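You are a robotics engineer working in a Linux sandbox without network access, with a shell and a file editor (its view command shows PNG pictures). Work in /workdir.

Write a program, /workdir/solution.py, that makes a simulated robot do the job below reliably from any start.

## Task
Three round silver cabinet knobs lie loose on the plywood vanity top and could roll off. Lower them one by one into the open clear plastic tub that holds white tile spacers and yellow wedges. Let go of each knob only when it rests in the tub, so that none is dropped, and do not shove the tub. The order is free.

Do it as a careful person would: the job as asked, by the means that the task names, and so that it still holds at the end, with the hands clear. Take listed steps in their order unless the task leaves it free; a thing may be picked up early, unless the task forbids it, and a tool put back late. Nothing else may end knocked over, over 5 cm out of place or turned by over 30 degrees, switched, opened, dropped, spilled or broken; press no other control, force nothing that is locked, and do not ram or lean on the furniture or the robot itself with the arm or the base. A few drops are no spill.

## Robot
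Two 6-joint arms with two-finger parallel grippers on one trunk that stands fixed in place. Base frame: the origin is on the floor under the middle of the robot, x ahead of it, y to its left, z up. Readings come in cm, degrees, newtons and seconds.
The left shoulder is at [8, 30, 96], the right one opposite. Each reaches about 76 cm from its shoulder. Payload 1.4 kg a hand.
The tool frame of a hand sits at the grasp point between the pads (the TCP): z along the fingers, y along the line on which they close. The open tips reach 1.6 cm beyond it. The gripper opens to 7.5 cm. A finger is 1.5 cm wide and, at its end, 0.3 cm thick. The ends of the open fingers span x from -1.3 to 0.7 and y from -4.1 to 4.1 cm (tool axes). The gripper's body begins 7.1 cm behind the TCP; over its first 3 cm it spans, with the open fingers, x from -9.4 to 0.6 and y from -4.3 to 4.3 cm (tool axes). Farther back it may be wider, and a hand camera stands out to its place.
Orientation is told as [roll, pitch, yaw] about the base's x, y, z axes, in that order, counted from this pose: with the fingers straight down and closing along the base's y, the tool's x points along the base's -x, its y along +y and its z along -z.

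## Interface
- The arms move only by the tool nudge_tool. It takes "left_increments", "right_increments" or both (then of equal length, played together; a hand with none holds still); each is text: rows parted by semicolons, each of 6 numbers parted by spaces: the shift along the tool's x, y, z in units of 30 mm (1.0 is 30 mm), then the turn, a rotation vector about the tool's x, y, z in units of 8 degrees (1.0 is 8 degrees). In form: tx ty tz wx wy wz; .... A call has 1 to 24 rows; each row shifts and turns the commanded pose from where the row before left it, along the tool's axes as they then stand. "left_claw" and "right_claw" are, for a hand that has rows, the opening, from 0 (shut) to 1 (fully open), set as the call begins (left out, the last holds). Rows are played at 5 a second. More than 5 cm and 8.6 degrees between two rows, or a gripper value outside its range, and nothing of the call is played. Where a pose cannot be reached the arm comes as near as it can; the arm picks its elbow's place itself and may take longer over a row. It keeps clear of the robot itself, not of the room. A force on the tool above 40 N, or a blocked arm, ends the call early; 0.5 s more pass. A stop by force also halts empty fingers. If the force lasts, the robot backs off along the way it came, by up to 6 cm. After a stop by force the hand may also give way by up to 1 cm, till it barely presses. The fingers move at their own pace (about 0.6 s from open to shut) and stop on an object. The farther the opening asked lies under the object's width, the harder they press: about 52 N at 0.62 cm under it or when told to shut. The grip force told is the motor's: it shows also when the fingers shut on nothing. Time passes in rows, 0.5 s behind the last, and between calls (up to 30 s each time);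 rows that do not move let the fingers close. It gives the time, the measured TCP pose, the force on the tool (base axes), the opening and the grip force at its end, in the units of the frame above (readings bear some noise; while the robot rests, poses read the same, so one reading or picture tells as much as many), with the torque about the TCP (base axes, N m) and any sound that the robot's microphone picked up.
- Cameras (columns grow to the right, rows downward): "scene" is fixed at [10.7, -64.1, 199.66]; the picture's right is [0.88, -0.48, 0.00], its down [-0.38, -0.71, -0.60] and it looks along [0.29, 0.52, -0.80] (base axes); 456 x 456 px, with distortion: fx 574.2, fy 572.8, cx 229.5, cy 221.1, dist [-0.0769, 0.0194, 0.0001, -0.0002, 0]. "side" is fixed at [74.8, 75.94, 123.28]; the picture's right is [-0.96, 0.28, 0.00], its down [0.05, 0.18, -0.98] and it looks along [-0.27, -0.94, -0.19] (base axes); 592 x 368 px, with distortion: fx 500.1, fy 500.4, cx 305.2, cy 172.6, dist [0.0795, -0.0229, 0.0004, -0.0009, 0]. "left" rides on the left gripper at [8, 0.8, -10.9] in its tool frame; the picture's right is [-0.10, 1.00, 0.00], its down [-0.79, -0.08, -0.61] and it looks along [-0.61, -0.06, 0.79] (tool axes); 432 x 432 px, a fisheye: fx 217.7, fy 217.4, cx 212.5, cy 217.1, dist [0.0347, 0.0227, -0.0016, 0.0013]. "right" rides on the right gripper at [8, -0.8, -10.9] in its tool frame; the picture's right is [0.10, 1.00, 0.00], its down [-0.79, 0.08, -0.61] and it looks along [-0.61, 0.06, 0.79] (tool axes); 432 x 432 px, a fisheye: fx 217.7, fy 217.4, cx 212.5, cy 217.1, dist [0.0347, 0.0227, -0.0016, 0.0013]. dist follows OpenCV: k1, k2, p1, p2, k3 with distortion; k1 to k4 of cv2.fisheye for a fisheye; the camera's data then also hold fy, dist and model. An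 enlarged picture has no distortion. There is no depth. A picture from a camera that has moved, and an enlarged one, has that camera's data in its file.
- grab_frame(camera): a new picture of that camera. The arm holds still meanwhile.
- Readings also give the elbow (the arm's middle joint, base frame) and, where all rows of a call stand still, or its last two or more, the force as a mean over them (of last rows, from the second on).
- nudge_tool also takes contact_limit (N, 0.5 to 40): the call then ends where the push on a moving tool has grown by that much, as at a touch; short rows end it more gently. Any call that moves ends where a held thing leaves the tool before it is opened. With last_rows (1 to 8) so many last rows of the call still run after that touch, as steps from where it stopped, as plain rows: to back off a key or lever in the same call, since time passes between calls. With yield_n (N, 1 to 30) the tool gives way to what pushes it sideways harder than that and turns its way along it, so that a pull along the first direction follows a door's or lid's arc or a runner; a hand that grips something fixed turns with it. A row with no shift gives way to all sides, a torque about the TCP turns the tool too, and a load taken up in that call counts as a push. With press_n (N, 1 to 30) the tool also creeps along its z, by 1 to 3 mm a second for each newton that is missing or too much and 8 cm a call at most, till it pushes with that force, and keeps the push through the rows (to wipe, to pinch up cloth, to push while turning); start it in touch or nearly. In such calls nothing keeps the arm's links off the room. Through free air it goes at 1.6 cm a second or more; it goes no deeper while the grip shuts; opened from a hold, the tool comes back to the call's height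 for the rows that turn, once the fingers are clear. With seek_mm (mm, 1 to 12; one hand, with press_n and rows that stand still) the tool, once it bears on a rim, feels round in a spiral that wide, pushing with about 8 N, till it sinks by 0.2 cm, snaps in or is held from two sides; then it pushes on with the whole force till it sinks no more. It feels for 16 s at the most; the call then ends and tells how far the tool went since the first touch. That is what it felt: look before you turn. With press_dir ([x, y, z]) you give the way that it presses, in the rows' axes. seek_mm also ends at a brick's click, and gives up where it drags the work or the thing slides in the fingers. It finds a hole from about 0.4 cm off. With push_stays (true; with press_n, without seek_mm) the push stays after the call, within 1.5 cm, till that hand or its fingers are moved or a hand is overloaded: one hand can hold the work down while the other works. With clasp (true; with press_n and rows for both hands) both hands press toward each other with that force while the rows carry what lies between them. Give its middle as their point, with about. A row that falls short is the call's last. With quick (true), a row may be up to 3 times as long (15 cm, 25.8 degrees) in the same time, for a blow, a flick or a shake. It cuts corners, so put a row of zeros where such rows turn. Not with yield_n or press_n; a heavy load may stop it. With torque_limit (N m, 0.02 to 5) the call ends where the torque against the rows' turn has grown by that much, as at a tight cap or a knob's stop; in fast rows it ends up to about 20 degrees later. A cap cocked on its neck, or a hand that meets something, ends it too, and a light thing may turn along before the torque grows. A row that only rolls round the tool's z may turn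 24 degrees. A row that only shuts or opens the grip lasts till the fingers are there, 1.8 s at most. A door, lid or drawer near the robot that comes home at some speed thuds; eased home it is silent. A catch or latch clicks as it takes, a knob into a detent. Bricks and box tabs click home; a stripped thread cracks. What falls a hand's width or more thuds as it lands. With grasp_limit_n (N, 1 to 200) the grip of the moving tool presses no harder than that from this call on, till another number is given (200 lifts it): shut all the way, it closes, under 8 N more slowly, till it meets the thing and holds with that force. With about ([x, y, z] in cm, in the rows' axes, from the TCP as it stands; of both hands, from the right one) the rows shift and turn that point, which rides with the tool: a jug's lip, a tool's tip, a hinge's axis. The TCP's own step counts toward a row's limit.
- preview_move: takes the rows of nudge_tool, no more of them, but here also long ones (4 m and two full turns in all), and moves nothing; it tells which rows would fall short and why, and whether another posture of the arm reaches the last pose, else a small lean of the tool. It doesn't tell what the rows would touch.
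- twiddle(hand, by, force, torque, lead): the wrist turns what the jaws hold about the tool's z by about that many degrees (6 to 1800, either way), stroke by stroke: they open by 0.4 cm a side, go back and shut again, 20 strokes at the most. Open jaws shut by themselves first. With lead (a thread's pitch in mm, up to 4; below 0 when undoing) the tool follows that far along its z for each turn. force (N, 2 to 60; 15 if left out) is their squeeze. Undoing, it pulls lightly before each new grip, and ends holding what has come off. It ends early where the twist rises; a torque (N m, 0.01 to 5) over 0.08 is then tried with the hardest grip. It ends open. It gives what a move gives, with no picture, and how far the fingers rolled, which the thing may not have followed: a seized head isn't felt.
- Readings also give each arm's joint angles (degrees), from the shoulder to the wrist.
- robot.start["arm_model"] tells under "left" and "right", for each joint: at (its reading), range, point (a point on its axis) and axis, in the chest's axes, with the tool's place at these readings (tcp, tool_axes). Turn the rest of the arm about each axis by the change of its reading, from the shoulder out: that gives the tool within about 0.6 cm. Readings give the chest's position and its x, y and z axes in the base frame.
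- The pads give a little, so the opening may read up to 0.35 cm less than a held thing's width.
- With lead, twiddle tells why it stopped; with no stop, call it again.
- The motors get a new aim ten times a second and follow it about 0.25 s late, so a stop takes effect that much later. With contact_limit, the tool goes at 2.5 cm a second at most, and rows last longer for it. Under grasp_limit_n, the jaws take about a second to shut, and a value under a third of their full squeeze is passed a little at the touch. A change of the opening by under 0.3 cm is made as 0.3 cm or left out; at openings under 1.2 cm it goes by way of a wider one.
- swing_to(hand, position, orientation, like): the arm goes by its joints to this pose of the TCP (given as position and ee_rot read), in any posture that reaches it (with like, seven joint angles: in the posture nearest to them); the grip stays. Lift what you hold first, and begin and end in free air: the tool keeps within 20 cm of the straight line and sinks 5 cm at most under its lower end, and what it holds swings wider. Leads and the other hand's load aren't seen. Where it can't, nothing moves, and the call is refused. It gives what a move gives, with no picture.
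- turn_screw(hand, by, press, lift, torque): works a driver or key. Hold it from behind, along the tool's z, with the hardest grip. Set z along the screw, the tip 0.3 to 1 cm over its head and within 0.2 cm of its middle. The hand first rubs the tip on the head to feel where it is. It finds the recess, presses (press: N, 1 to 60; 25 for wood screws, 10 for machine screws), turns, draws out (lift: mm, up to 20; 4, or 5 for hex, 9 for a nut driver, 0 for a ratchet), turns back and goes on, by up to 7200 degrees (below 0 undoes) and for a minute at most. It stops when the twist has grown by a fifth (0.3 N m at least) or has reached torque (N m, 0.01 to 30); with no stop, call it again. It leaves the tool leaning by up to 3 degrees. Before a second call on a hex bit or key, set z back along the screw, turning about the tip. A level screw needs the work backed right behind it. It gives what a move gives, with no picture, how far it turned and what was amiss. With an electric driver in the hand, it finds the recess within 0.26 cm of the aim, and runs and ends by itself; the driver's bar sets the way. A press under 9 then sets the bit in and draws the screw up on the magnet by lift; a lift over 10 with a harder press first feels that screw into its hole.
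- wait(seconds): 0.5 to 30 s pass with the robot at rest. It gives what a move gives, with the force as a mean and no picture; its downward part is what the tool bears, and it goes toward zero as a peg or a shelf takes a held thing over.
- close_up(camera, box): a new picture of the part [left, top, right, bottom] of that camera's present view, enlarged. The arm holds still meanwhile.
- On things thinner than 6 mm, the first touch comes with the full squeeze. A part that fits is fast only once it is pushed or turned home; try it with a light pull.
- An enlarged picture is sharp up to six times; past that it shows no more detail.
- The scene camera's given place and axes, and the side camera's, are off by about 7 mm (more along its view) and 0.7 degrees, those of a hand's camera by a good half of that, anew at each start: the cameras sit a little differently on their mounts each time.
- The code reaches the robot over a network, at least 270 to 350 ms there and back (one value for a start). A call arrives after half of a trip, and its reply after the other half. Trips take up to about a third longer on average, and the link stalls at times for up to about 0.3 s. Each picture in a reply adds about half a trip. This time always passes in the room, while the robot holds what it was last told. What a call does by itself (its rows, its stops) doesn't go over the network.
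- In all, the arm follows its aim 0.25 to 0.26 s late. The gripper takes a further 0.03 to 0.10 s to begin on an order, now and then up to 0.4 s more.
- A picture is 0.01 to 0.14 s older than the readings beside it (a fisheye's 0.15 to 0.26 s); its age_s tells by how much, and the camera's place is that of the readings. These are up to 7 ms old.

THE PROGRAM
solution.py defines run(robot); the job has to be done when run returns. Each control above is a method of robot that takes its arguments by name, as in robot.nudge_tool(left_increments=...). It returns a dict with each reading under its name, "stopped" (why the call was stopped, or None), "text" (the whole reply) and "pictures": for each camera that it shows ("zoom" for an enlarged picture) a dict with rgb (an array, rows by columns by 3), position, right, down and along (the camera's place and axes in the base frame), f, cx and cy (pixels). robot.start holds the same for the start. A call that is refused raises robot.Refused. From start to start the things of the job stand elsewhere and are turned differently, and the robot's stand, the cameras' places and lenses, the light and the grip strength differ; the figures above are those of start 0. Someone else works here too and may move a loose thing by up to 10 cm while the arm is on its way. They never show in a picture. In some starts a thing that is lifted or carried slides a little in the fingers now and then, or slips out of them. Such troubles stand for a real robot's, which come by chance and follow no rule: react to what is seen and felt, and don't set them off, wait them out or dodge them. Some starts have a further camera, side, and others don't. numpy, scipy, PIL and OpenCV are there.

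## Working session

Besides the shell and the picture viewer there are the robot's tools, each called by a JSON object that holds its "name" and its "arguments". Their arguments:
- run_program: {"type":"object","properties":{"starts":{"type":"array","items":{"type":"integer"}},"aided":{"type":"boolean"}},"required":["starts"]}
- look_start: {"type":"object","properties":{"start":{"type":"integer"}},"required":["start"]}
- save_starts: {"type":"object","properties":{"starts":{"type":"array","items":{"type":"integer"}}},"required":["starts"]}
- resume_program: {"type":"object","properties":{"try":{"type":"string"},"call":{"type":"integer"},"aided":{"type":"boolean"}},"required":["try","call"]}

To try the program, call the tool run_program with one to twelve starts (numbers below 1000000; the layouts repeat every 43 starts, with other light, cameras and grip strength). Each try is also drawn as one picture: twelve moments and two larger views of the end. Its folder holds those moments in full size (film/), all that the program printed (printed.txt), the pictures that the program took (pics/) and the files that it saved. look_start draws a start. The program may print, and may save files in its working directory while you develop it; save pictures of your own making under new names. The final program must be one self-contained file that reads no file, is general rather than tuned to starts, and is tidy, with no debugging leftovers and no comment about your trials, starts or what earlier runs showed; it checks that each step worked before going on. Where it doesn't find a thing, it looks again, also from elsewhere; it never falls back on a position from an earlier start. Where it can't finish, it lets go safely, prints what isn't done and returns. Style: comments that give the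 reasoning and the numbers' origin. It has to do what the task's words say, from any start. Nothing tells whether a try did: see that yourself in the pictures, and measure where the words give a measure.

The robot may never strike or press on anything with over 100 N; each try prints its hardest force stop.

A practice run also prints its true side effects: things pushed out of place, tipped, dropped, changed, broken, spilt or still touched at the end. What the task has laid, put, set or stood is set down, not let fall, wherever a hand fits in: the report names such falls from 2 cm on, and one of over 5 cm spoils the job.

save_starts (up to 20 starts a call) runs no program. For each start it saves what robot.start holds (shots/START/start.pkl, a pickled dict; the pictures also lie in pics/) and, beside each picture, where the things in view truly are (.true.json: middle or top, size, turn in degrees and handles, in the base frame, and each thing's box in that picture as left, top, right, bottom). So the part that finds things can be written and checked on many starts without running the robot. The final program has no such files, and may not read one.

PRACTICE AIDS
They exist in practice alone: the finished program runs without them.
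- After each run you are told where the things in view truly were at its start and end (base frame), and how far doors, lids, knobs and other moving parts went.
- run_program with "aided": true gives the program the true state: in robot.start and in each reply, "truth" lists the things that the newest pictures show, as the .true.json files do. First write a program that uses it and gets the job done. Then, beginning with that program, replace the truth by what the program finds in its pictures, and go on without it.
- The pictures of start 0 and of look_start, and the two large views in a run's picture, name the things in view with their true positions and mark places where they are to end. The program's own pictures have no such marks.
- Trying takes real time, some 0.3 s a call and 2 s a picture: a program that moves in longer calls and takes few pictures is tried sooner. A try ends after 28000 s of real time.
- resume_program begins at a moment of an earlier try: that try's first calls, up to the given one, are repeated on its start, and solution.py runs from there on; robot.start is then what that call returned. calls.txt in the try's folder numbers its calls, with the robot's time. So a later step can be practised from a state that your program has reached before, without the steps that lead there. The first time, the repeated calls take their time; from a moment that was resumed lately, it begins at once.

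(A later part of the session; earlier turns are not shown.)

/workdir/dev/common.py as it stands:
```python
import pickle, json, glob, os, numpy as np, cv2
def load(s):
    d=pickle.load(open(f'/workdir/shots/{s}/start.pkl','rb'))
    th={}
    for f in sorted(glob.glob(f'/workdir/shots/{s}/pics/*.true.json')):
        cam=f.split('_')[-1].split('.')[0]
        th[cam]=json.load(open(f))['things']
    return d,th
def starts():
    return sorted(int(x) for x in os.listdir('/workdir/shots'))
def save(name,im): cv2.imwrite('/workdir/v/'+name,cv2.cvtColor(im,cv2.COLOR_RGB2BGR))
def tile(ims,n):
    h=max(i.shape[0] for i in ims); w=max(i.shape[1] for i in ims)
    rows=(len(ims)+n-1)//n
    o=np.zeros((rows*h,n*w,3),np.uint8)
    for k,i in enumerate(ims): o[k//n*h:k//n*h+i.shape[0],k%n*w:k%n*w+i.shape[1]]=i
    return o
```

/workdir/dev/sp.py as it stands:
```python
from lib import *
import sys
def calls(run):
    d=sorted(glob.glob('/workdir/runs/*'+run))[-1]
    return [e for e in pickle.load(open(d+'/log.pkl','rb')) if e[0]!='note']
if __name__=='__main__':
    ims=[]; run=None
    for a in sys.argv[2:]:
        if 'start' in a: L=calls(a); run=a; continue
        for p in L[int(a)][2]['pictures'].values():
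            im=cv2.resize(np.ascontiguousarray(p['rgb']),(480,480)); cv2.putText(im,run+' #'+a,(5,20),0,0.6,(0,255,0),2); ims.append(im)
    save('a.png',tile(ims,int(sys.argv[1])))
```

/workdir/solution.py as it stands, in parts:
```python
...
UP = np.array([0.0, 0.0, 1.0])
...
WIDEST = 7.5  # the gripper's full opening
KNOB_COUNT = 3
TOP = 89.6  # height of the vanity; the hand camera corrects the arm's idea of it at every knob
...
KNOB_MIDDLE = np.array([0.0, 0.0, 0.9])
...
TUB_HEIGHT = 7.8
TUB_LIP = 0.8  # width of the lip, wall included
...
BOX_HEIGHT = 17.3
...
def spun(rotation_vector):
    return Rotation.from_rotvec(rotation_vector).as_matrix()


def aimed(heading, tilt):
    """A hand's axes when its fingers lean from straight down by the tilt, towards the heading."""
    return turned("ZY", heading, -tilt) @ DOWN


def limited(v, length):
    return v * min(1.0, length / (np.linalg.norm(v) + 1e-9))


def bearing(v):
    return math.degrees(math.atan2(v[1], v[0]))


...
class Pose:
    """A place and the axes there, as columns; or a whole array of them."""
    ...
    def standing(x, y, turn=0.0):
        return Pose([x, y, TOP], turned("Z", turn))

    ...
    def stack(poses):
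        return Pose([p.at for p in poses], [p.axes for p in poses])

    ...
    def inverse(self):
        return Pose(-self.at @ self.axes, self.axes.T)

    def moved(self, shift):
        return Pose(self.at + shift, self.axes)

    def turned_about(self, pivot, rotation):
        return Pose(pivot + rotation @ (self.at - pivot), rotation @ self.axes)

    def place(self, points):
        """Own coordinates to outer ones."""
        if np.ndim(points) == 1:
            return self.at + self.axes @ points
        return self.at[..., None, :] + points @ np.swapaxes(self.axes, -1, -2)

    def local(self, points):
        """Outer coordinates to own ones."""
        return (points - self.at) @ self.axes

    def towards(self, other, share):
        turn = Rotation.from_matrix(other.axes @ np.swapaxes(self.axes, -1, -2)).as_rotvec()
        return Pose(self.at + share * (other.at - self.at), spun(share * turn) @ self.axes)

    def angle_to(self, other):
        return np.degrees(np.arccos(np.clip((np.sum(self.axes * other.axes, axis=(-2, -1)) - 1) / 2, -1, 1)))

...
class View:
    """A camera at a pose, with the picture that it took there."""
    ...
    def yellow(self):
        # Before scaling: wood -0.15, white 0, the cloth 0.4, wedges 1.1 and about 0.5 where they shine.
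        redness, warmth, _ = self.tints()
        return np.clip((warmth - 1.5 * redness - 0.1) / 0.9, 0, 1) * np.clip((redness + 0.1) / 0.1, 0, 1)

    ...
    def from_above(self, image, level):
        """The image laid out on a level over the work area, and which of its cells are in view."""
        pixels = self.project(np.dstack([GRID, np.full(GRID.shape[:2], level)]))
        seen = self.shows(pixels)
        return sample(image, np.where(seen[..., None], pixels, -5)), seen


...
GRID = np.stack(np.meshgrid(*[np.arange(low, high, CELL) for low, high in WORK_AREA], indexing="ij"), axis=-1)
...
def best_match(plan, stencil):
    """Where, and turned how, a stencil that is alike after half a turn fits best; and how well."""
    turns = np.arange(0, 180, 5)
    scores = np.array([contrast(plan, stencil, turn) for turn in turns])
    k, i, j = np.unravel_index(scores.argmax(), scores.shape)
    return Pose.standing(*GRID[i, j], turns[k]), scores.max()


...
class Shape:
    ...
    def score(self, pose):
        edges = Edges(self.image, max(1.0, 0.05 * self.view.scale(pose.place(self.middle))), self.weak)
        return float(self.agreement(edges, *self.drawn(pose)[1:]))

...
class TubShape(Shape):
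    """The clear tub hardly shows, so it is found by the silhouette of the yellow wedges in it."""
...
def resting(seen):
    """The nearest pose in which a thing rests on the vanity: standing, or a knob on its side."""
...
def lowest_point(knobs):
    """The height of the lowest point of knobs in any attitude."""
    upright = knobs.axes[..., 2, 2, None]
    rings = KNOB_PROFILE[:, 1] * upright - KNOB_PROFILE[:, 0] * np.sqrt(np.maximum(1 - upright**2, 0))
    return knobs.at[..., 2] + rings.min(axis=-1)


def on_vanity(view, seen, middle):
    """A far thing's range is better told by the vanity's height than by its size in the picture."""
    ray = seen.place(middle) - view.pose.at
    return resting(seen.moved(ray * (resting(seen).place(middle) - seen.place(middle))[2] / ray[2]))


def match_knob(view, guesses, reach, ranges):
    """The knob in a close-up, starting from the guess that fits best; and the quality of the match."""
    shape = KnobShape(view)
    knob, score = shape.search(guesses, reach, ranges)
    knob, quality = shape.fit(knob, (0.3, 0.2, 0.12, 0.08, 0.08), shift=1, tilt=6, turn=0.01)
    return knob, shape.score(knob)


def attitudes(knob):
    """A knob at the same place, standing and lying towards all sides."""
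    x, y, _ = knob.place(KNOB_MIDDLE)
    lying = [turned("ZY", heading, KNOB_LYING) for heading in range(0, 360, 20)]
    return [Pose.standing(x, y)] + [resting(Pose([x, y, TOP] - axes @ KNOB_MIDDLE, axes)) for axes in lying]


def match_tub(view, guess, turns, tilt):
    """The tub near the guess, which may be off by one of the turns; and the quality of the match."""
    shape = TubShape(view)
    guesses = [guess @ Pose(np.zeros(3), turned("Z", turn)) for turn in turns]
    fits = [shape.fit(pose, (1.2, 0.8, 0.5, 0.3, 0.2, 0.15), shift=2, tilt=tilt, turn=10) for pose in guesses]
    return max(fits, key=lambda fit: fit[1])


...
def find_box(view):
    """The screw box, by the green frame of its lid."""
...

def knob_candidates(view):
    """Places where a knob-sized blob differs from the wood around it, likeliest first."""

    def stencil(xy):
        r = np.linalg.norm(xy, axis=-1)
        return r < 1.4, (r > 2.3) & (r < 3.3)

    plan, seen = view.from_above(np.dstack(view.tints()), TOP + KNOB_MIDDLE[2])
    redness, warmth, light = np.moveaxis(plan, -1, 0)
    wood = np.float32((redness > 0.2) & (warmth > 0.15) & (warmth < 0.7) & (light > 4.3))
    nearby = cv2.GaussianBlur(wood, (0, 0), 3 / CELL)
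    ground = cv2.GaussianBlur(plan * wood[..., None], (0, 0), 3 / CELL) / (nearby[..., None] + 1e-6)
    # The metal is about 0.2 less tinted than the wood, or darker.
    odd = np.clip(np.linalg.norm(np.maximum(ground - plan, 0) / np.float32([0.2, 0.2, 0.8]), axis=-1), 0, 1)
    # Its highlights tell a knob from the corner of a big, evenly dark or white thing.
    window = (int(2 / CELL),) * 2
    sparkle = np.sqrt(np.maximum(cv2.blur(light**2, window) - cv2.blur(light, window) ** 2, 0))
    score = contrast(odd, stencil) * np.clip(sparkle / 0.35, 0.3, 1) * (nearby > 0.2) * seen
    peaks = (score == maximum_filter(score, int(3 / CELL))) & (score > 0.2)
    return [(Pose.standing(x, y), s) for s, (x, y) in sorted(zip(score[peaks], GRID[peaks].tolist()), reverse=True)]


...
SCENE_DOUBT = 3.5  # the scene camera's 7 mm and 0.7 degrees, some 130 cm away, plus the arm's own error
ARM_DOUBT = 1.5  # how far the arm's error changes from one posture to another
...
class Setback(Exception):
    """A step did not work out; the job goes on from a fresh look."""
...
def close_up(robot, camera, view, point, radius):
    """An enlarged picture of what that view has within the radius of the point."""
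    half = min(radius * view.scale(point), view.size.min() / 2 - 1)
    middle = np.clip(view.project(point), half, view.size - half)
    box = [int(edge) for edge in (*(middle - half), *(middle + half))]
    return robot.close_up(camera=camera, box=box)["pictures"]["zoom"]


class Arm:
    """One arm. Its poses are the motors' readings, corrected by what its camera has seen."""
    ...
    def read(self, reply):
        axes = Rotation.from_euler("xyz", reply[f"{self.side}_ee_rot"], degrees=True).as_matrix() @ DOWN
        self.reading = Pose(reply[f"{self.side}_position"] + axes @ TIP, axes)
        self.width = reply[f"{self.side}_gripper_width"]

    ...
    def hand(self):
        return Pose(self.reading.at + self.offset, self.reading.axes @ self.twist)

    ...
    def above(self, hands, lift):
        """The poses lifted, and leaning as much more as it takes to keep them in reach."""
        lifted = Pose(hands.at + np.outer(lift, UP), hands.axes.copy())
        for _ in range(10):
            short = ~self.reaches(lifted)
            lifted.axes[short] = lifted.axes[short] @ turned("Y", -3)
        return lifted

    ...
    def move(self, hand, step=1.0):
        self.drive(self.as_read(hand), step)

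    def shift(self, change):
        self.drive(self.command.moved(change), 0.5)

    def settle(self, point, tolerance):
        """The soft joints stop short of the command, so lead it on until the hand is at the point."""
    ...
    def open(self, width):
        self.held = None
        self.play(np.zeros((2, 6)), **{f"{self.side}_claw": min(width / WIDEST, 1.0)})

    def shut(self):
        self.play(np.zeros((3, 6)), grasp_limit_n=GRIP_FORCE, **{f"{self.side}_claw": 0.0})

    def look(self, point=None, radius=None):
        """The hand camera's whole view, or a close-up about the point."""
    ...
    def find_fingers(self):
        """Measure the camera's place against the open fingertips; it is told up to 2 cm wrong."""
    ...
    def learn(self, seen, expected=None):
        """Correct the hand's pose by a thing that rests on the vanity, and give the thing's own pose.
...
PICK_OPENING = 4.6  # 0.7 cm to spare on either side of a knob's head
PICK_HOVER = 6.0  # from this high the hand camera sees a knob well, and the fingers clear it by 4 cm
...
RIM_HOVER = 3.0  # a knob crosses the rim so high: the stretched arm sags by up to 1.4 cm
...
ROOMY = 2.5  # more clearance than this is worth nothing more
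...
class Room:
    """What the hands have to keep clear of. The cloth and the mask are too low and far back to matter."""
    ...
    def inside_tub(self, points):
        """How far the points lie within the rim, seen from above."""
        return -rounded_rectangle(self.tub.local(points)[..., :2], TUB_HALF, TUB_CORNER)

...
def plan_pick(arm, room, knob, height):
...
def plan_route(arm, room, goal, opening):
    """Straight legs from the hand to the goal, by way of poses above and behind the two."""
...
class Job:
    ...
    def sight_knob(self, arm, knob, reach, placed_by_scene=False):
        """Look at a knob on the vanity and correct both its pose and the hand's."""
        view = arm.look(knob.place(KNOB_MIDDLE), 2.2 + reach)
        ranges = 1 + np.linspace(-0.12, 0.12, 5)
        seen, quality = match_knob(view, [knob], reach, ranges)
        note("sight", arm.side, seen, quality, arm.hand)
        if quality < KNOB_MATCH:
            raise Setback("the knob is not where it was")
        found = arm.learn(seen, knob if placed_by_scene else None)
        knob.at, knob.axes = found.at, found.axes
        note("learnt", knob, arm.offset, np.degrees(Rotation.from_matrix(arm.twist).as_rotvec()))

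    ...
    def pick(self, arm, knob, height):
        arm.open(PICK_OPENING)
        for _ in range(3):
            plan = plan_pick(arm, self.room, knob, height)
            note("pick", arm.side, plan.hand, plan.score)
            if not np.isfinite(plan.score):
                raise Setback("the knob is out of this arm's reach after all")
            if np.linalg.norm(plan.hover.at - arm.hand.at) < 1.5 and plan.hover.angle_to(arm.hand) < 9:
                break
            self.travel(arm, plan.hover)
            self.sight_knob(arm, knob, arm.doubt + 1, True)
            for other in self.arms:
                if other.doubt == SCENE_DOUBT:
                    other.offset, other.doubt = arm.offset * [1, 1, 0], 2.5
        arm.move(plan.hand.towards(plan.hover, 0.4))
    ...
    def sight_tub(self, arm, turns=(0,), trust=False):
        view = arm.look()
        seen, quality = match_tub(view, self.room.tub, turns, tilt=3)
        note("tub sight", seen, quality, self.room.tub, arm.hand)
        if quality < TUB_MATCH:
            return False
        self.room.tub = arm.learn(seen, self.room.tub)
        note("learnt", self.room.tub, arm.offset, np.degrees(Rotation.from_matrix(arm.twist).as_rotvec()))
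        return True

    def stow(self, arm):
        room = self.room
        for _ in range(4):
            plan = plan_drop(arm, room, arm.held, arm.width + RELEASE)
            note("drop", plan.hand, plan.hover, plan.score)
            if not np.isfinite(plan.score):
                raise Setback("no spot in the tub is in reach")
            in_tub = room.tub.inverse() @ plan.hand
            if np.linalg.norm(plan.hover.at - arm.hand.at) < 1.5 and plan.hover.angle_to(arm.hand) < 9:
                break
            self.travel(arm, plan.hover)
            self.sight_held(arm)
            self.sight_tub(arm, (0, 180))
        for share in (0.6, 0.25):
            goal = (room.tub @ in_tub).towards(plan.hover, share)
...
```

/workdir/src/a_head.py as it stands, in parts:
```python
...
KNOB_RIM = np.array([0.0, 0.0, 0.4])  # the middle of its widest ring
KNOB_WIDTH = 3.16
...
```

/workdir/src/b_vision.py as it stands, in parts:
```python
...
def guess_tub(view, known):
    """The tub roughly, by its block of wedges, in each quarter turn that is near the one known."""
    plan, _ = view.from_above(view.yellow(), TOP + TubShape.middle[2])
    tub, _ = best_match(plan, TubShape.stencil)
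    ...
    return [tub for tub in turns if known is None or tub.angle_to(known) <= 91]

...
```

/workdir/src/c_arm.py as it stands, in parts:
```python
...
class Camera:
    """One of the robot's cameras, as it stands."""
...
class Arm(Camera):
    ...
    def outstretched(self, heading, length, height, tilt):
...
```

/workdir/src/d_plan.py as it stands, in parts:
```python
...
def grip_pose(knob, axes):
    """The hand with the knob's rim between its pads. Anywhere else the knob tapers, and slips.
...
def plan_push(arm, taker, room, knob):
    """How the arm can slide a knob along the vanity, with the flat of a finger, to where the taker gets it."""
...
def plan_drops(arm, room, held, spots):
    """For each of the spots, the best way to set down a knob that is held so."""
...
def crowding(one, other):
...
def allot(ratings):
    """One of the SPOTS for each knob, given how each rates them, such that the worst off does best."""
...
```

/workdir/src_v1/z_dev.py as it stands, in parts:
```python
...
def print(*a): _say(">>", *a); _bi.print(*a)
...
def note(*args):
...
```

```bash
cd /workdir; cat > src/e_job.py <<'E'


# ---------------------------------------------------------------------------------------- the job

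KNOB_MATCH = 0.3  # a knob scores 0.4 to 0.65, the edges of other things up to 0.25
TUB_MATCH = 0.35  # about 0.5 with all wedges in place; less once knobs hide and shift them
TUB_MOVED = 2.5  # shifted wedges and the arm's error don't explain more than this
ROUNDS = 14  # three knobs, a push for each, and room for setbacks


def apart(one, other):
    return np.linalg.norm((one.place(KNOB_MIDDLE) - other.place(KNOB_MIDDLE))[:2])


def on_pads(knob, margin):
    """Whether the rim of a knob, given in the hand's frame, lies so far within the pads' corners."""
    x, y, z = knob.place(KNOB_RIM)
    return max(x, z) < -margin and x > z - 1.0 and abs(y) < 0.45


class Job:
    def __init__(self, robot):
        self.scene = Camera(robot, "scene")
        self.arms = [Arm(robot, name) for name in ("left", "right")]
        self.room = Room()
        self.hidden = []  # the loose knobs that only a hand camera has seen
        self.visits = []  # the knobs that an arm has gone for, where they stood then
        self.at_tub = {}  # for each arm, its corrections when it last saw the tub well
        self.placed = 0

    def run(self):
        self.park()
        for _ in range(ROUNDS):
            try:
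                self.survey()
                arm, knob, push = self.choose()
                if arm is None:
                    break
                self.visits.append(copy.copy(knob))
                if push:
                    self.push(arm, knob, push)
                else:
                    self.pick(arm, knob)
                    self.stow(arm)
            except Setback as setback:
                print(f"Setback: {setback}.")
            finally:
                for arm in self.arms:
                    self.withdraw(arm)
        self.report()

    def report(self):
        print(f"{self.placed} of {KNOB_COUNT} knobs were set down in the tub.")
        for knob in self.room.loose:
            print(f"Not done: a knob is still on the vanity, at x {knob.at[0]:.0f}, y {knob.at[1]:.0f}.")
        if self.room.tub is None:
            print("Not done: the tub was not found.")
        elif self.placed + len(self.room.loose) < KNOB_COUNT:
            print("Not done: a knob is neither set down nor on the vanity. If it slipped, it may lie in the tub.")

    # Moving

    def park(self):
        for arm in self.arms:
            measured = arm.find_fingers()
            # The hands start just in front of the vanity's edge and below it, so they rise first.
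            arm.move(arm.hand.moved(UP * (arm.home.at - arm.hand.at)), step=3)
            arm.move(arm.home, step=3)
            if not measured:
                arm.find_fingers()
            note("mount", arm.name, measured, arm.mount.at - arm.told_mount.at)

    def travel(self, arm, goal):
        for via in plan_route(arm, self.room, goal):
            note("via", arm.name, via)
            arm.doubt = max(arm.doubt, min(ARM_DOUBT, arm.doubt + 0.1 * np.linalg.norm(via.at - arm.hand.at)))
            arm.move(via, step=3 if arm.held is None else 2)
            arm.settle(via.at, 0.8)

    def rise(self, arm, height):
        """Straight up, until the fingers and what they hold are so high over the vanity."""
        bottom = arm.hand.at[2] if arm.held is None else min(arm.hand.at[2], lowest_point(arm.hand @ arm.held))
        if bottom < TOP + height - 0.5:
            goal = arm.above(Pose.stack([arm.hand]), TOP + height - bottom)[0]
            arm.move(goal)
            arm.settle(goal.at, 0.8)

    def get_clear(self, arm):
        in_tub = self.room.inside_tub(arm.hand.at) > -TUB_MOVED and arm.hand.at[2] > TOP + 1
        self.rise(arm, TUB_HEIGHT + RIM_HOVER if in_tub else PICK_HOVER)

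    def withdraw(self, arm):
        for _ in range(3):
            try:
                if np.linalg.norm(arm.hand.at - arm.home.at) > 6:
                    self.get_clear(arm)
                    self.travel(arm, arm.home)
                return
            except Setback as setback:
                print(f"Setback: {setback}.")

    # Finding things from afar

    def survey(self):
        """Find the box, the tub and the loose knobs; with the hand cameras what the scene camera lacks."""
        view = self.scene.look()
        rough, _ = find_box(view)
        box, quality = find_box(self.scene.close_up(rough.at + BOX_HEIGHT * UP, 14))
        if self.room.box is None or quality > 0.5:  # 0.7 to 0.9 with the whole lid in sight
            self.room.box = box
        note("box", box, quality)
        self.find_tub(self.scene, view)
        self.room.loose, self.hidden = [], []
        self.find_knobs(self.scene, view)
        for heading, arm in itertools.product((20, -15), self.arms):
            if self.room.tub is not None and (self.room.loose or self.placed == KNOB_COUNT):
                return
            # From above the front edge, inwards and then outwards, the hands see behind the box and the tub.
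            vantage = arm.outstretched(-np.sign(arm.linkage.base[1]) * heading, 27, 14, 10)
            arm.open(WIDEST)
            self.travel(arm, arm.above(Pose.stack([vantage]), 0)[0])
            view = arm.look()
            if self.room.tub is None:
                self.find_tub(arm, view)
            self.hidden += self.find_knobs(arm, view)
            self.withdraw(arm)

    def find_tub(self, camera, view):
        known = self.room.tub
        guesses = guess_tub(view, known)
        if not guesses:
            return False
        near = camera.close_up(guesses[0].place(TubShape.middle), 11)
        tub, quality = match_tub(near, guesses, tilt=0.7)
        tub = on_vanity(near, tub, TubShape.middle)
        note("tub", camera.name, tub, quality)
        # Knobs shift the loose wedges, so the first sight holds unless the tub has clearly been moved.
        if known is None or apart(tub, known) > TUB_MOVED or (quality > TUB_MATCH and tub.angle_to(known) > 12):
            self.room.tub = tub
        return True

    def find_knobs(self, camera, view):
        """Check knob-like blobs in close-ups until no knob is missing; gives the new ones."""
        found = []
        guesses = [guess for guess in knob_candidates(view) if self.room.inside_tub(guess.at) < -TUB_LIP]
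        for guess in guesses[:10]:
            # Even with all knobs in the tub, the likeliest blob is checked.
            if guess is not guesses[0] and self.placed + len(self.room.loose) >= KNOB_COUNT:
                break
            near = camera.close_up(guess.place(KNOB_MIDDLE), 7)
            if camera is self.scene:
                knob, quality = match_knob(near, attitudes(guess), 1.2)
                knob = on_vanity(near, knob, KNOB_MIDDLE)
            else:  # the hand's slant is in doubt, so the knob's size tells the range better
                knob, quality = match_knob(near, attitudes(guess), 1.2, (0.88, 1.0, 1.12))
                knob = resting(knob)
            note("candidate", camera.name, knob, quality)
            new = all(apart(knob, other) > 2.5 for other in self.room.loose)
            if quality > KNOB_MATCH and new and self.room.inside_tub(knob.at) < 0:
                self.room.loose.append(knob)
                found.append(knob)
        return found

    # Deciding

    def ways(self):
        """For each loose knob: the arms and pushes that may serve, with their ratings of the spots."""
        model = Pose.standing(0, 0)
        held = grip_pose(model, aimed(0, PICK_TILT)).inverse() @ model
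        drops = {arm: plan_drops(arm, self.room, held, SPOTS).score for arm in self.arms}

        def rating(score, taker):
            # Near a knob the hand knows the box and the tub only through the scene camera: 0.4 cm less well.
            return np.minimum(score - 0.4, drops[taker]) + 0.1 * (score - ROOMY)

        for knob in self.room.loose:
            ways = [(arm, None, rating(plan_pick(arm, self.room, knob).score, arm)) for arm in self.arms]
            if max(way[2].max() for way in ways) < 0.6:
                for arm, taker in itertools.permutations(self.arms):
                    push = plan_push(arm, taker, self.room, knob)
                    ways.append((arm, push, rating(push.score, taker) - 0.2))
            note("ways", knob, [(way[0].name, way[1] and way[1].strokes, round(float(way[2].max()), 2)) for way in ways])
            if any(np.isfinite(way[2].max()) for way in ways):
                yield knob, ways

    def choose(self):
        """The next arm and knob, and the push if that knob first has to be brought into reach."""
        tasks = list(self.ways()) if self.room.tub is not None and self.room.loose else []
        if not tasks:
            return None, None, None
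        tasks = tasks[:KNOB_COUNT]
        spots = allot([np.max([way[2] for way in ways], axis=0) for _, ways in tasks])
        choices = []
        for (knob, ways), spot in zip(tasks, spots):
            arm, push, _ = max(ways, key=lambda way: (way[2][spot], way[2].max()))
            # A knob that gave trouble waits, and far spots come first, so that no hand reaches over a knob.
            tries = sum(apart(knob, visit) < 2 for visit in self.visits)
            reach = np.linalg.norm(self.room.tub.place(SPOTS[spot]) - arm.linkage.base)
            note("task", knob, arm.name, push and push.strokes, SPOTS[spot], tries, reach)
            choices.append(((-tries, push is not None, reach), (arm, knob, push)))
        return max(choices, key=lambda choice: choice[0])[1]

    # Taking a knob

    def match_near(self, arm, knob, reach):
        view = arm.close_up(knob.place(KNOB_MIDDLE), 2.2 + reach)
        seen, quality = match_knob(view, [knob], reach, 1 + np.linspace(-0.12, 0.12, 5))
        note("sight", arm.name, seen, quality, arm.hand)
        if quality < KNOB_MATCH:
            raise Setback("the knob is not where it was")
        return seen

    def sight_knob(self, arm, knob, reach):
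        """Look at a knob on the vanity, and correct its pose and the hand's height and slant."""
        found = arm.learn(self.match_near(arm, knob, reach))
        knob.at, knob.axes = found.at, found.axes

    def align_with_scene(self, arm, knob):
        """Find the hand's error by a knob that the scene camera has placed: the box and tub share it."""
        seen = self.match_near(arm, knob, arm.doubt + 1)
        nearest = min(self.room.loose, key=lambda other: apart(other, seen))
        if apart(nearest, seen) > 2 and sum(apart(knob, visit) < 1 for visit in self.visits) == 1:
            # So great an error may as well be a knob that has been moved since.
            if match_knob(self.scene.close_up(nearest.place(KNOB_MIDDLE), 7), [nearest], 0.5)[1] < KNOB_MATCH:
                raise Setback("the knob may have been moved")
        arm.learn(seen, nearest)
        note("learnt", arm.offset, np.degrees(Rotation.from_matrix(arm.twist).as_rotvec()))
        for other in self.arms:
            if other.doubt == SCENE_DOUBT:
                other.offset, other.doubt = arm.offset * [1, 1, 0], 2.5

    def approach(self, arm, knob, axes=None):
        """Bring the open fingers down on either side of the knob."""
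        arm.open(PICK_OPENING)
        for attempt in range(3):
            plan = plan_pick(arm, self.room, knob, axes)
            note("pick", arm.name, plan.hand, plan.score)
            if not np.isfinite(plan.score):
                raise Setback("the knob is out of this arm's reach after all")
            if attempt and np.linalg.norm(plan.hover.at - arm.hand.at) < 3 and plan.hover.angle_to(arm.hand) < 10:
                break
            self.travel(arm, plan.hover)
            if attempt == 0 and knob not in self.hidden:
                self.align_with_scene(arm, knob)
            self.sight_knob(arm, knob, arm.doubt + 2.5)
        # At half the height the tips are still above the knob, and its place is seen to a millimetre.
        for share in (0.5, 0.2):
            goal = grip_pose(knob, plan.hand.axes).towards(plan.hover, share)
            arm.move(goal)
            arm.settle(np.r_[goal.at[:2], arm.hand.at[2]], 0.3)
            self.sight_knob(arm, knob, 1.2)
        self.centre_on(arm, knob, plan.hand.axes)

    def centre_on(self, arm, knob, axes):
        arm.move(grip_pose(knob, axes))
        for _ in range(5):
            arm.settle(grip_pose(knob, axes).at, 0.15)
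            self.sight_knob(arm, knob, 1.0)
            note("rim", arm.hand.local(knob.place(KNOB_RIM)), arm.hand.at - grip_pose(knob, axes).at, arm.lead)
            if on_pads(arm.hand.inverse() @ knob, 0.12):
                return
        if not on_pads(arm.hand.inverse() @ knob, 0.0):
            raise Setback("the fingers did not get round the knob")

    def push(self, arm, knob, push):
        self.approach(arm, knob, push.axes)
        for stroke in range(push.strokes):
            if stroke:
                self.centre_on(arm, knob, push.axes)
            goal = arm.hand.at + (STROKE + (PICK_OPENING - KNOB_WIDTH) / 2) * push.way
            arm.shift(goal - arm.hand.at)
            arm.settle(goal, 0.5)
            knob.at = knob.at + STROKE * push.way
            self.sight_knob(arm, knob, 1.5)
        arm.move(grip_pose(knob, push.axes))

    def sight_held(self, arm):
        """Measure how the knob sits in the fingers. It swivels about its rim when it meets something."""
        knob = arm.hand @ arm.held
        axis = np.radians(arm.hand.axes[:, 1])
        guesses = [knob.turned_about(knob.place(KNOB_RIM), spun(angle * axis)) for angle in (0, -15, 15, -30, 30)]
        seen, quality = match_knob(arm.close_up(knob.place(KNOB_MIDDLE), 3.2), guesses, 0.8, (0.95, 1.0, 1.05))
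        note("held", arm.hand.local(seen.place(KNOB_RIM)), np.degrees(np.arccos(seen.axes[:, 2] @ knob.axes[:, 2])), quality, arm.width)
        if quality > KNOB_MATCH:
            arm.held = arm.hand.inverse() @ seen

    def pick(self, arm, knob):
        self.approach(arm, knob)
        arm.shut()
        note("shut", arm.width)
        # On the rim the fingers read 2.8 to 3.05 cm; less means that they are on the taper.
        if not KNOB_WIDTH - 0.45 < arm.width < KNOB_WIDTH + 0.3:
            arm.open(PICK_OPENING)
            raise Setback("the fingers missed the knob's rim")
        arm.held = arm.hand.inverse() @ knob
        self.room.loose.remove(knob)
        self.rise(arm, 1.5)
        self.sight_held(arm)
        if arm.width < KNOB_WIDTH - 0.5 or not on_pads(arm.held, -0.2):
            self.set_back(arm)
            raise Setback("the grip was too poor to carry the knob")

    # Setting it down

    def descend(self, arm, goal):
        """Step down to about the goal until the arm stalls; gives whether it did."""
        heights = []
        for _ in range(20):
            arm.shift(np.r_[0.5 * limited((goal - arm.hand.at)[:2], 0.5), -0.35])
            heights.append(arm.hand.at[2] - goal[2])
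            note("lower", arm.hand.at - goal, arm.lead)
            note("held", self.sight_held(arm))
            # Friction alone holds the arm up for a centimetre of command, so a high stall has to last longer.
            steps = 3 if heights[-1] < 0.4 else 5
            if len(heights) > steps and heights[-1 - steps] - heights[-1] < 0.1 * steps:
                return True
            if heights[-1] < -2:  # deeper than the spacers give
                break
        return False

    def let_go(self, arm):
        arm.shift(0.5 * UP)  # takes the pressure off, so that the fingers drag nothing as they open
        arm.open(RELEASE_OPENING)

    def set_back(self, arm):
        """Put the held knob down on the vanity, straight below."""
        self.descend(arm, np.r_[arm.hand.at[:2], TOP])
        self.let_go(arm)

    def sight_tub(self, arm):
        """Correct the hand's pose by the wedges, and make sure that the tub is still there."""
        view, known = arm.look(), self.room.tub
        guesses = guess_tub(view, known)
        seen, quality = match_tub(view, [known] + guesses, tilt=3)
        note("tub sight", seen, quality, known, guesses[:1] and guesses[0], arm.hand)
        if quality > TUB_MATCH:
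            arm.doubt = max(arm.doubt, TUB_MOVED - 1)
            self.room.tub = arm.learn(seen, known)
            self.at_tub[arm] = arm.offset, arm.twist
            note("learnt", arm.offset, np.degrees(Rotation.from_matrix(arm.twist).as_rotvec()))
            return apart(self.room.tub, known) < 1.1
        return bool(guesses) and apart(guesses[0], known) < TUB_MOVED

    def choose_spot(self, arm, barred):
        rating = plan_drops(arm, self.room, arm.held, SPOTS).score
        for spot in barred:
            rating = rating - 0.5 * crowding(SPOTS, spot)
        others = [np.max([way[2] for way in ways], axis=0) for _, ways in self.ways()]
        if not np.isfinite(rating.max()):
            raise Setback("no spot in the tub is in reach")
        return SPOTS[allot([rating] + others[: KNOB_COUNT - 1])[0]]

    def lower_into_tub(self, arm, spot):
        for attempt in range(3):
            near = SPOTS[np.linalg.norm((SPOTS - spot)[:, :2], axis=1) < 1.1]
            plans = plan_drops(arm, self.room, arm.held, near)
            best = np.argmax(plans.score - 0.2 * np.linalg.norm(near - spot, axis=1))
            goal, hover = plans.hand[best], plans.hover[best]
            note("drop", near[best], goal, hover, plans.score[best])
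            if not np.isfinite(plans.score[best]):
                raise Setback("the spot in the tub is out of reach after all")
            if attempt and np.linalg.norm(hover.at - arm.hand.at) < 1.5 and hover.angle_to(arm.hand) < 12:
                break
            if attempt == 0 and arm in self.at_tub:
                arm.offset, arm.twist = self.at_tub[arm]
            self.travel(arm, hover)
            self.sight_held(arm)
            if not self.sight_tub(arm):
                raise Setback("the tub is not where it was")
        for share in (0.9, 0.6, 0.35):
            arm.move(goal.towards(hover, share), step=0.7)
            arm.settle(np.r_[goal.at[:2], arm.hand.at[2]], 0.25)
            if share < 0.9 and not self.sight_tub(arm) and share > 0.5:
                raise Setback("the tub is not where it was")
        floor = TOP + near[best][2]
        gap = lowest_point(Pose(arm.hand.at, goal.axes) @ arm.held) - floor
        arm.move(Pose(np.r_[goal.at[:2], arm.hand.at[2] - max(gap - 0.9, 0)], goal.axes), step=0.5)
        stalled = self.descend(arm, goal.at)
        gap = lowest_point(arm.hand @ arm.held) - floor
        note("gap", stalled, gap)
        if not stalled or gap > 0.8:
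            raise Setback("the knob did not come to rest on the wedges")

    def stow(self, arm):
        origin, barred = arm.above(Pose.stack([arm.hand]), 3)[0], []
        for _ in range(4):
            try:
                barred.append(self.choose_spot(arm, barred))
                self.lower_into_tub(arm, barred[-1])
                break
            except Setback as setback:
                if arm.held is None:
                    raise
                print(f"Setback: {setback}.")
            # Back where the knob came from, the arm is out of the cameras' way.
            self.get_clear(arm)
            self.travel(arm, origin)
            tub = self.room.tub
            if not self.find_tub(self.scene, self.scene.look()):
                self.find_tub(arm, arm.look())
            if self.room.tub is not tub:
                barred = []
        else:
            self.set_back(arm)
            raise Setback("the knob had to be set back on the vanity")
        knob = arm.hand @ arm.held
        self.let_go(arm)
        self.placed += 1
        self.room.stowed.append(self.room.tub.inverse() @ knob)
        self.get_clear(arm)
        self.sight_stowed(arm, knob)

    def sight_stowed(self, arm, knob):
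        """See where the knob just released has settled, so that the next ones keep off it."""
        level = UP * (lowest_point(knob) - TOP)
        guesses = [guess.moved(level) for guess in attitudes(knob)]
        seen, quality = match_knob(arm.close_up(knob.place(KNOB_MIDDLE), 4), guesses, 1.2, (0.95, 1.0, 1.05))
        note("stowed", knob, seen, quality)
        if quality > KNOB_MATCH and apart(seen, knob) < 2.5:
            self.room.stowed[-1] = self.room.tub.inverse() @ seen


def run(robot):
    Job(robot).run()
E
cat > mk.sh <<'E'
#!/bin/sh
cd /workdir/src
if [ "$1" = final ]; then cat [a-e]_*.py | grep -v '^ *note('; else cat [a-e]_*.py z_dev.py; fi > ../solution.py
python -m pyflakes ../solution.py 2>/dev/null; python -c "import ast;ast.parse(open('/workdir/solution.py').read())"; wc -l ../solution.py
E
cd dev; cat > t15.py <<'E'
from lib import *
from sp import calls
import sys
def second(view):
    plan,_=view.from_above(view.yellow(),TOP+TubShape.middle[2]); t,s=best_match(plan,TubShape.stencil)
    plan=plan*(np.linalg.norm(GRID-t.at[:2],axis=-1)>9); t2,s2=best_match(np.float32(plan),TubShape.stencil); return t,s,t2,s2
for s in range(20):
    d,th=load(s); t,s1,t2,s2=second(View(d['pictures']['scene'])); print(s,'%.2f %.2f'%(s1,s2),t2.at[:2],end=' | ')
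print()
for run in ('006_start1','006_start2','006_start3'):
    L=pickle.load(open(f'/workdir/runs/{run}/log.pkl','rb'))
    for i,e in enumerate(L):
        if e[0]=='grab_frame':
            cam=e[1]['camera']; v=View(e[2]['pictures'][cam]); t,s1,t2,s2=second(v)
            T=[x for x in e[2]['truth'] if 'tub' in x['name']]
            print(run,cam,'z%.0f'%v.pose.at[2],'%.2f %.2f'%(s1,s2),(t.at[:2]-T[0]['centre'][:2]) if T else None,(bearing(t.axes[:,0])-T[0]['yaw']+90)%180-90 if T else None, [round(x[2][1],2) for x in L[i+1:i+2] if x[0]=='note' and x[1]=='tub sight'])
E
python t15.py
```

```text
0 0.65 0.06 [74.25 21.25] | 1 0.73 0.12 [76.25 25.5 ] | 2 0.54 0.04 [77.   25.25] | 3 0.65 0.12 [73.75 29.25] | 4 0.76 0.10 [70.   24.25] | 5 0.59 0.03 [51. -4.] | 6 0.61 0.07 [73.  24.5] | 7 0.58 0.07 [74.25 37.5 ] | 8 0.50 0.04 [51.25 -4.75] | 9 0.62 0.13 [74.  17.5] | 10 0.27 0.01 [66. 27.] | 11 0.59 0.11 [66. 25.] | 12 0.55 0.13 [72.25 24.  ] | 13 0.69 0.06 [74.5 19.5] | 14 0.57 0.11 [77.75 19.5 ] | 15 0.68 0.13 [72.25 25.  ] | 16 0.64 0.05 [74.75 27.75] | 17 0.59 0.05 [73.25 17.25] | 18 0.73 0.13 [72.   22.75] | 19 0.65 0.04 [72.5 22. ] | 
006_start1 scene z178 0.73 0.12 [-0.75  0.3 ] 0.0 []
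006_start1 scene z178 0.73 0.12 [-0.75  0.3 ] 0.0 []
006_start1 left z103 0.60 0.02 [ 1.5 -1.2] -75.0 [0.49]
006_start1 left z98 0.44 0.00 [ 0.   -0.45] 10.0 [0.54]
006_start1 left z98 0.44 0.00 [-0.25 -0.45] 5.0 [0.56]
006_start1 left z96 0.31 0.03 [-1.25 -1.7 ] -80.0 [0.48]
006_start1 left z101 0.54 0.01 [ 0.25 -0.95] 15.0 [0.32]
006_start1 scene z178 0.68 0.12 [-0.75  0.3 ] 0.0 []
006_start1 left z102 0.54 0.02 [ 0.  -0.7] 15.0 [0.38]
006_start1 left z100 0.43 0.06 [ 2.5 -1.7] -70.0 [0.35]
006_start1 left z98 0.37 0.02 [ 0.5  -0.45] 15.0 [0.41]
006_start1 left z97 0.32 0.04 [ 0.  -0.2] 10.0 [0.52]
006_start1 left z94 0.25 0.11 [-0.75  0.3 ] 15.0 [0.48]
006_start1 left z98 0.42 0.02 [-0.25 -1.45] -90.0 [0.22]
006_start1 scene z178 0.53 0.12 [-0.5  0.3] 0.0 []
006_start1 right z102 0.38 0.07 [2.   1.55] 15.0 [0.35]
006_start1 right z103 0.33 0.06 [1.5 1.8] 15.0 [0.42]
006_start1 right z102 0.27 0.05 [1.25 2.05] 15.0 [0.42]
006_start1 right z101 0.23 0.02 [1.25 2.05] 15.0 [0.44]
006_start1 right z99 0.26 0.02 [-0.75  1.55] 75.0 [0.38]
006_start1 scene z178 0.54 0.12 [-0.5  0.3] 0.0 []
006_start2 scene z187 0.55 0.04 [-0.7   0.85] -4.0 []
006_start2 left z102 0.40 0.01 [ 3.55 -0.15] -4.0 [0.43]
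006_start2 left z103 0.53 0.01 [ 4.05 -0.15] -4.0 [0.42]
006_start2 left z99 0.21 0.05 [ 1.3  -0.65] 1.0 [0.46]
006_start2 left z99 0.23 0.04 [ 1.05 -0.65] 1.0 [0.45]
006_start2 left z96 0.19 0.09 [ 1.3  -0.15] 6.0 [0.37]
006_start2 left z100 0.25 0.10 [2.8 1.1] -79.0 [0.21]
006_start2 scene z187 0.45 0.04 [-0.7  0.1] -4.0 []
006_start2 right z100 0.20 0.04 [1.3  3.85] -9.0 [0.14]
006_start2 right z101 0.30 0.10 [2.55 6.6 ] 86.0 [0.14]
006_start2 right z99 0.21 0.08 [1.8 6.1] 86.0 [0.21]
006_start2 right z99 0.21 0.08 [1.8 6.1] 86.0 [0.2]
006_start2 right z98 0.21 0.10 [1.8 6.1] -89.0 [0.21]
006_start2 right z96 0.18 0.14 [2.05 6.35] -89.0 [0.22]
006_start2 right z94 0.21 0.13 [12.8  -4.15] 82.0 [0.18]
006_start2 right z100 0.20 0.04 [1.3 4.1] 7.0 [0.12]
006_start2 scene z187 0.42 0.04 [ 0.05 -2.65] -13.0 []
006_start3 scene z211 0.66 0.12 [0.3 0.1] -2.0 []
006_start3 scene z211 0.66 0.12 [0.3 0.1] -2.0 []
006_start3 scene z211 0.66 0.12 [0.3 0.1] -2.0 []
006_start3 scene z211 0.66 0.12 [0.3 0.1] -2.0 []
006_start3 left z105 0.68 0.08 [ 4.55 -2.15] -2.0 [0.56]
006_start3 left z104 0.69 0.00 [ 4.55 -3.65] -2.0 [0.58]
006_start3 left z101 0.42 0.09 [ 6.3  -5.65] 73.0 [0.58]
006_start3 left z98 0.28 0.10 [ 1.8  -2.15] -2.0 [0.55]
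006_start3 left z96 0.26 0.19 [ 2.05 -2.15] 3.0 [0.46]
006_start3 left z103 0.61 0.00 [ 4.8 -3.9] 3.0 [0.43]
006_start3 scene z211 0.60 0.12 [0.05 0.1 ] -2.0 []
006_start3 scene z211 0.60 0.12 [0.3 0.1] -2.0 []
006_start3 left z105 0.55 0.07 [ 4.8 -2.4] 3.0 [0.51]
006_start3 left z103 0.52 0.07 [ 3.3 -1.4] -2.0 [0.49]
006_start3 left z101 0.45 0.11 [ 2.8  -1.15] -2.0 [0.44]
006_start3 left z100 0.25 0.05 [1.05 0.85] 73.0 [0.43]
006_start3 left z104 0.44 0.07 [ 2.8  -1.15] -2.0 [0.48]
006_start3 scene z211 0.52 0.12 [0.3  0.35] 3.0 []
006_start3 scene z211 0.52 0.12 [0.3  0.35] 3.0 []
```

```bash
cd /workdir/dev; cat > t16.py <<'E'
from lib import *
import sys
ims=[]
for run,pick in (('006_start2',[0,2,5,6,8,13]),):
    L=pickle.load(open(f'/workdir/runs/{run}/log.pkl','rb')); H=[e for e in L if e[0]=='grab_frame' and e[1]['camera']!='scene']
    for k in pick: ims.append(cv2.resize(np.ascontiguousarray(list(H[k][2]['pictures'].values())[0]['rgb']),(500,500)))
for run in ('006_start2','006_start1','006_start3'):
    L=pickle.load(open(f'/workdir/runs/{run}/log.pkl','rb'))
    Z=[L[i-1] for i,e in enumerate(L) if e[0]=='note' and e[1]=='tub']
    ims.append(cv2.resize(np.ascontiguousarray(Z[-1][2]['pictures']['zoom']['rgb']),(500,500)))
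save('a.png',tile(ims,3))
E
python t16.py
```

```text
(no output)
```

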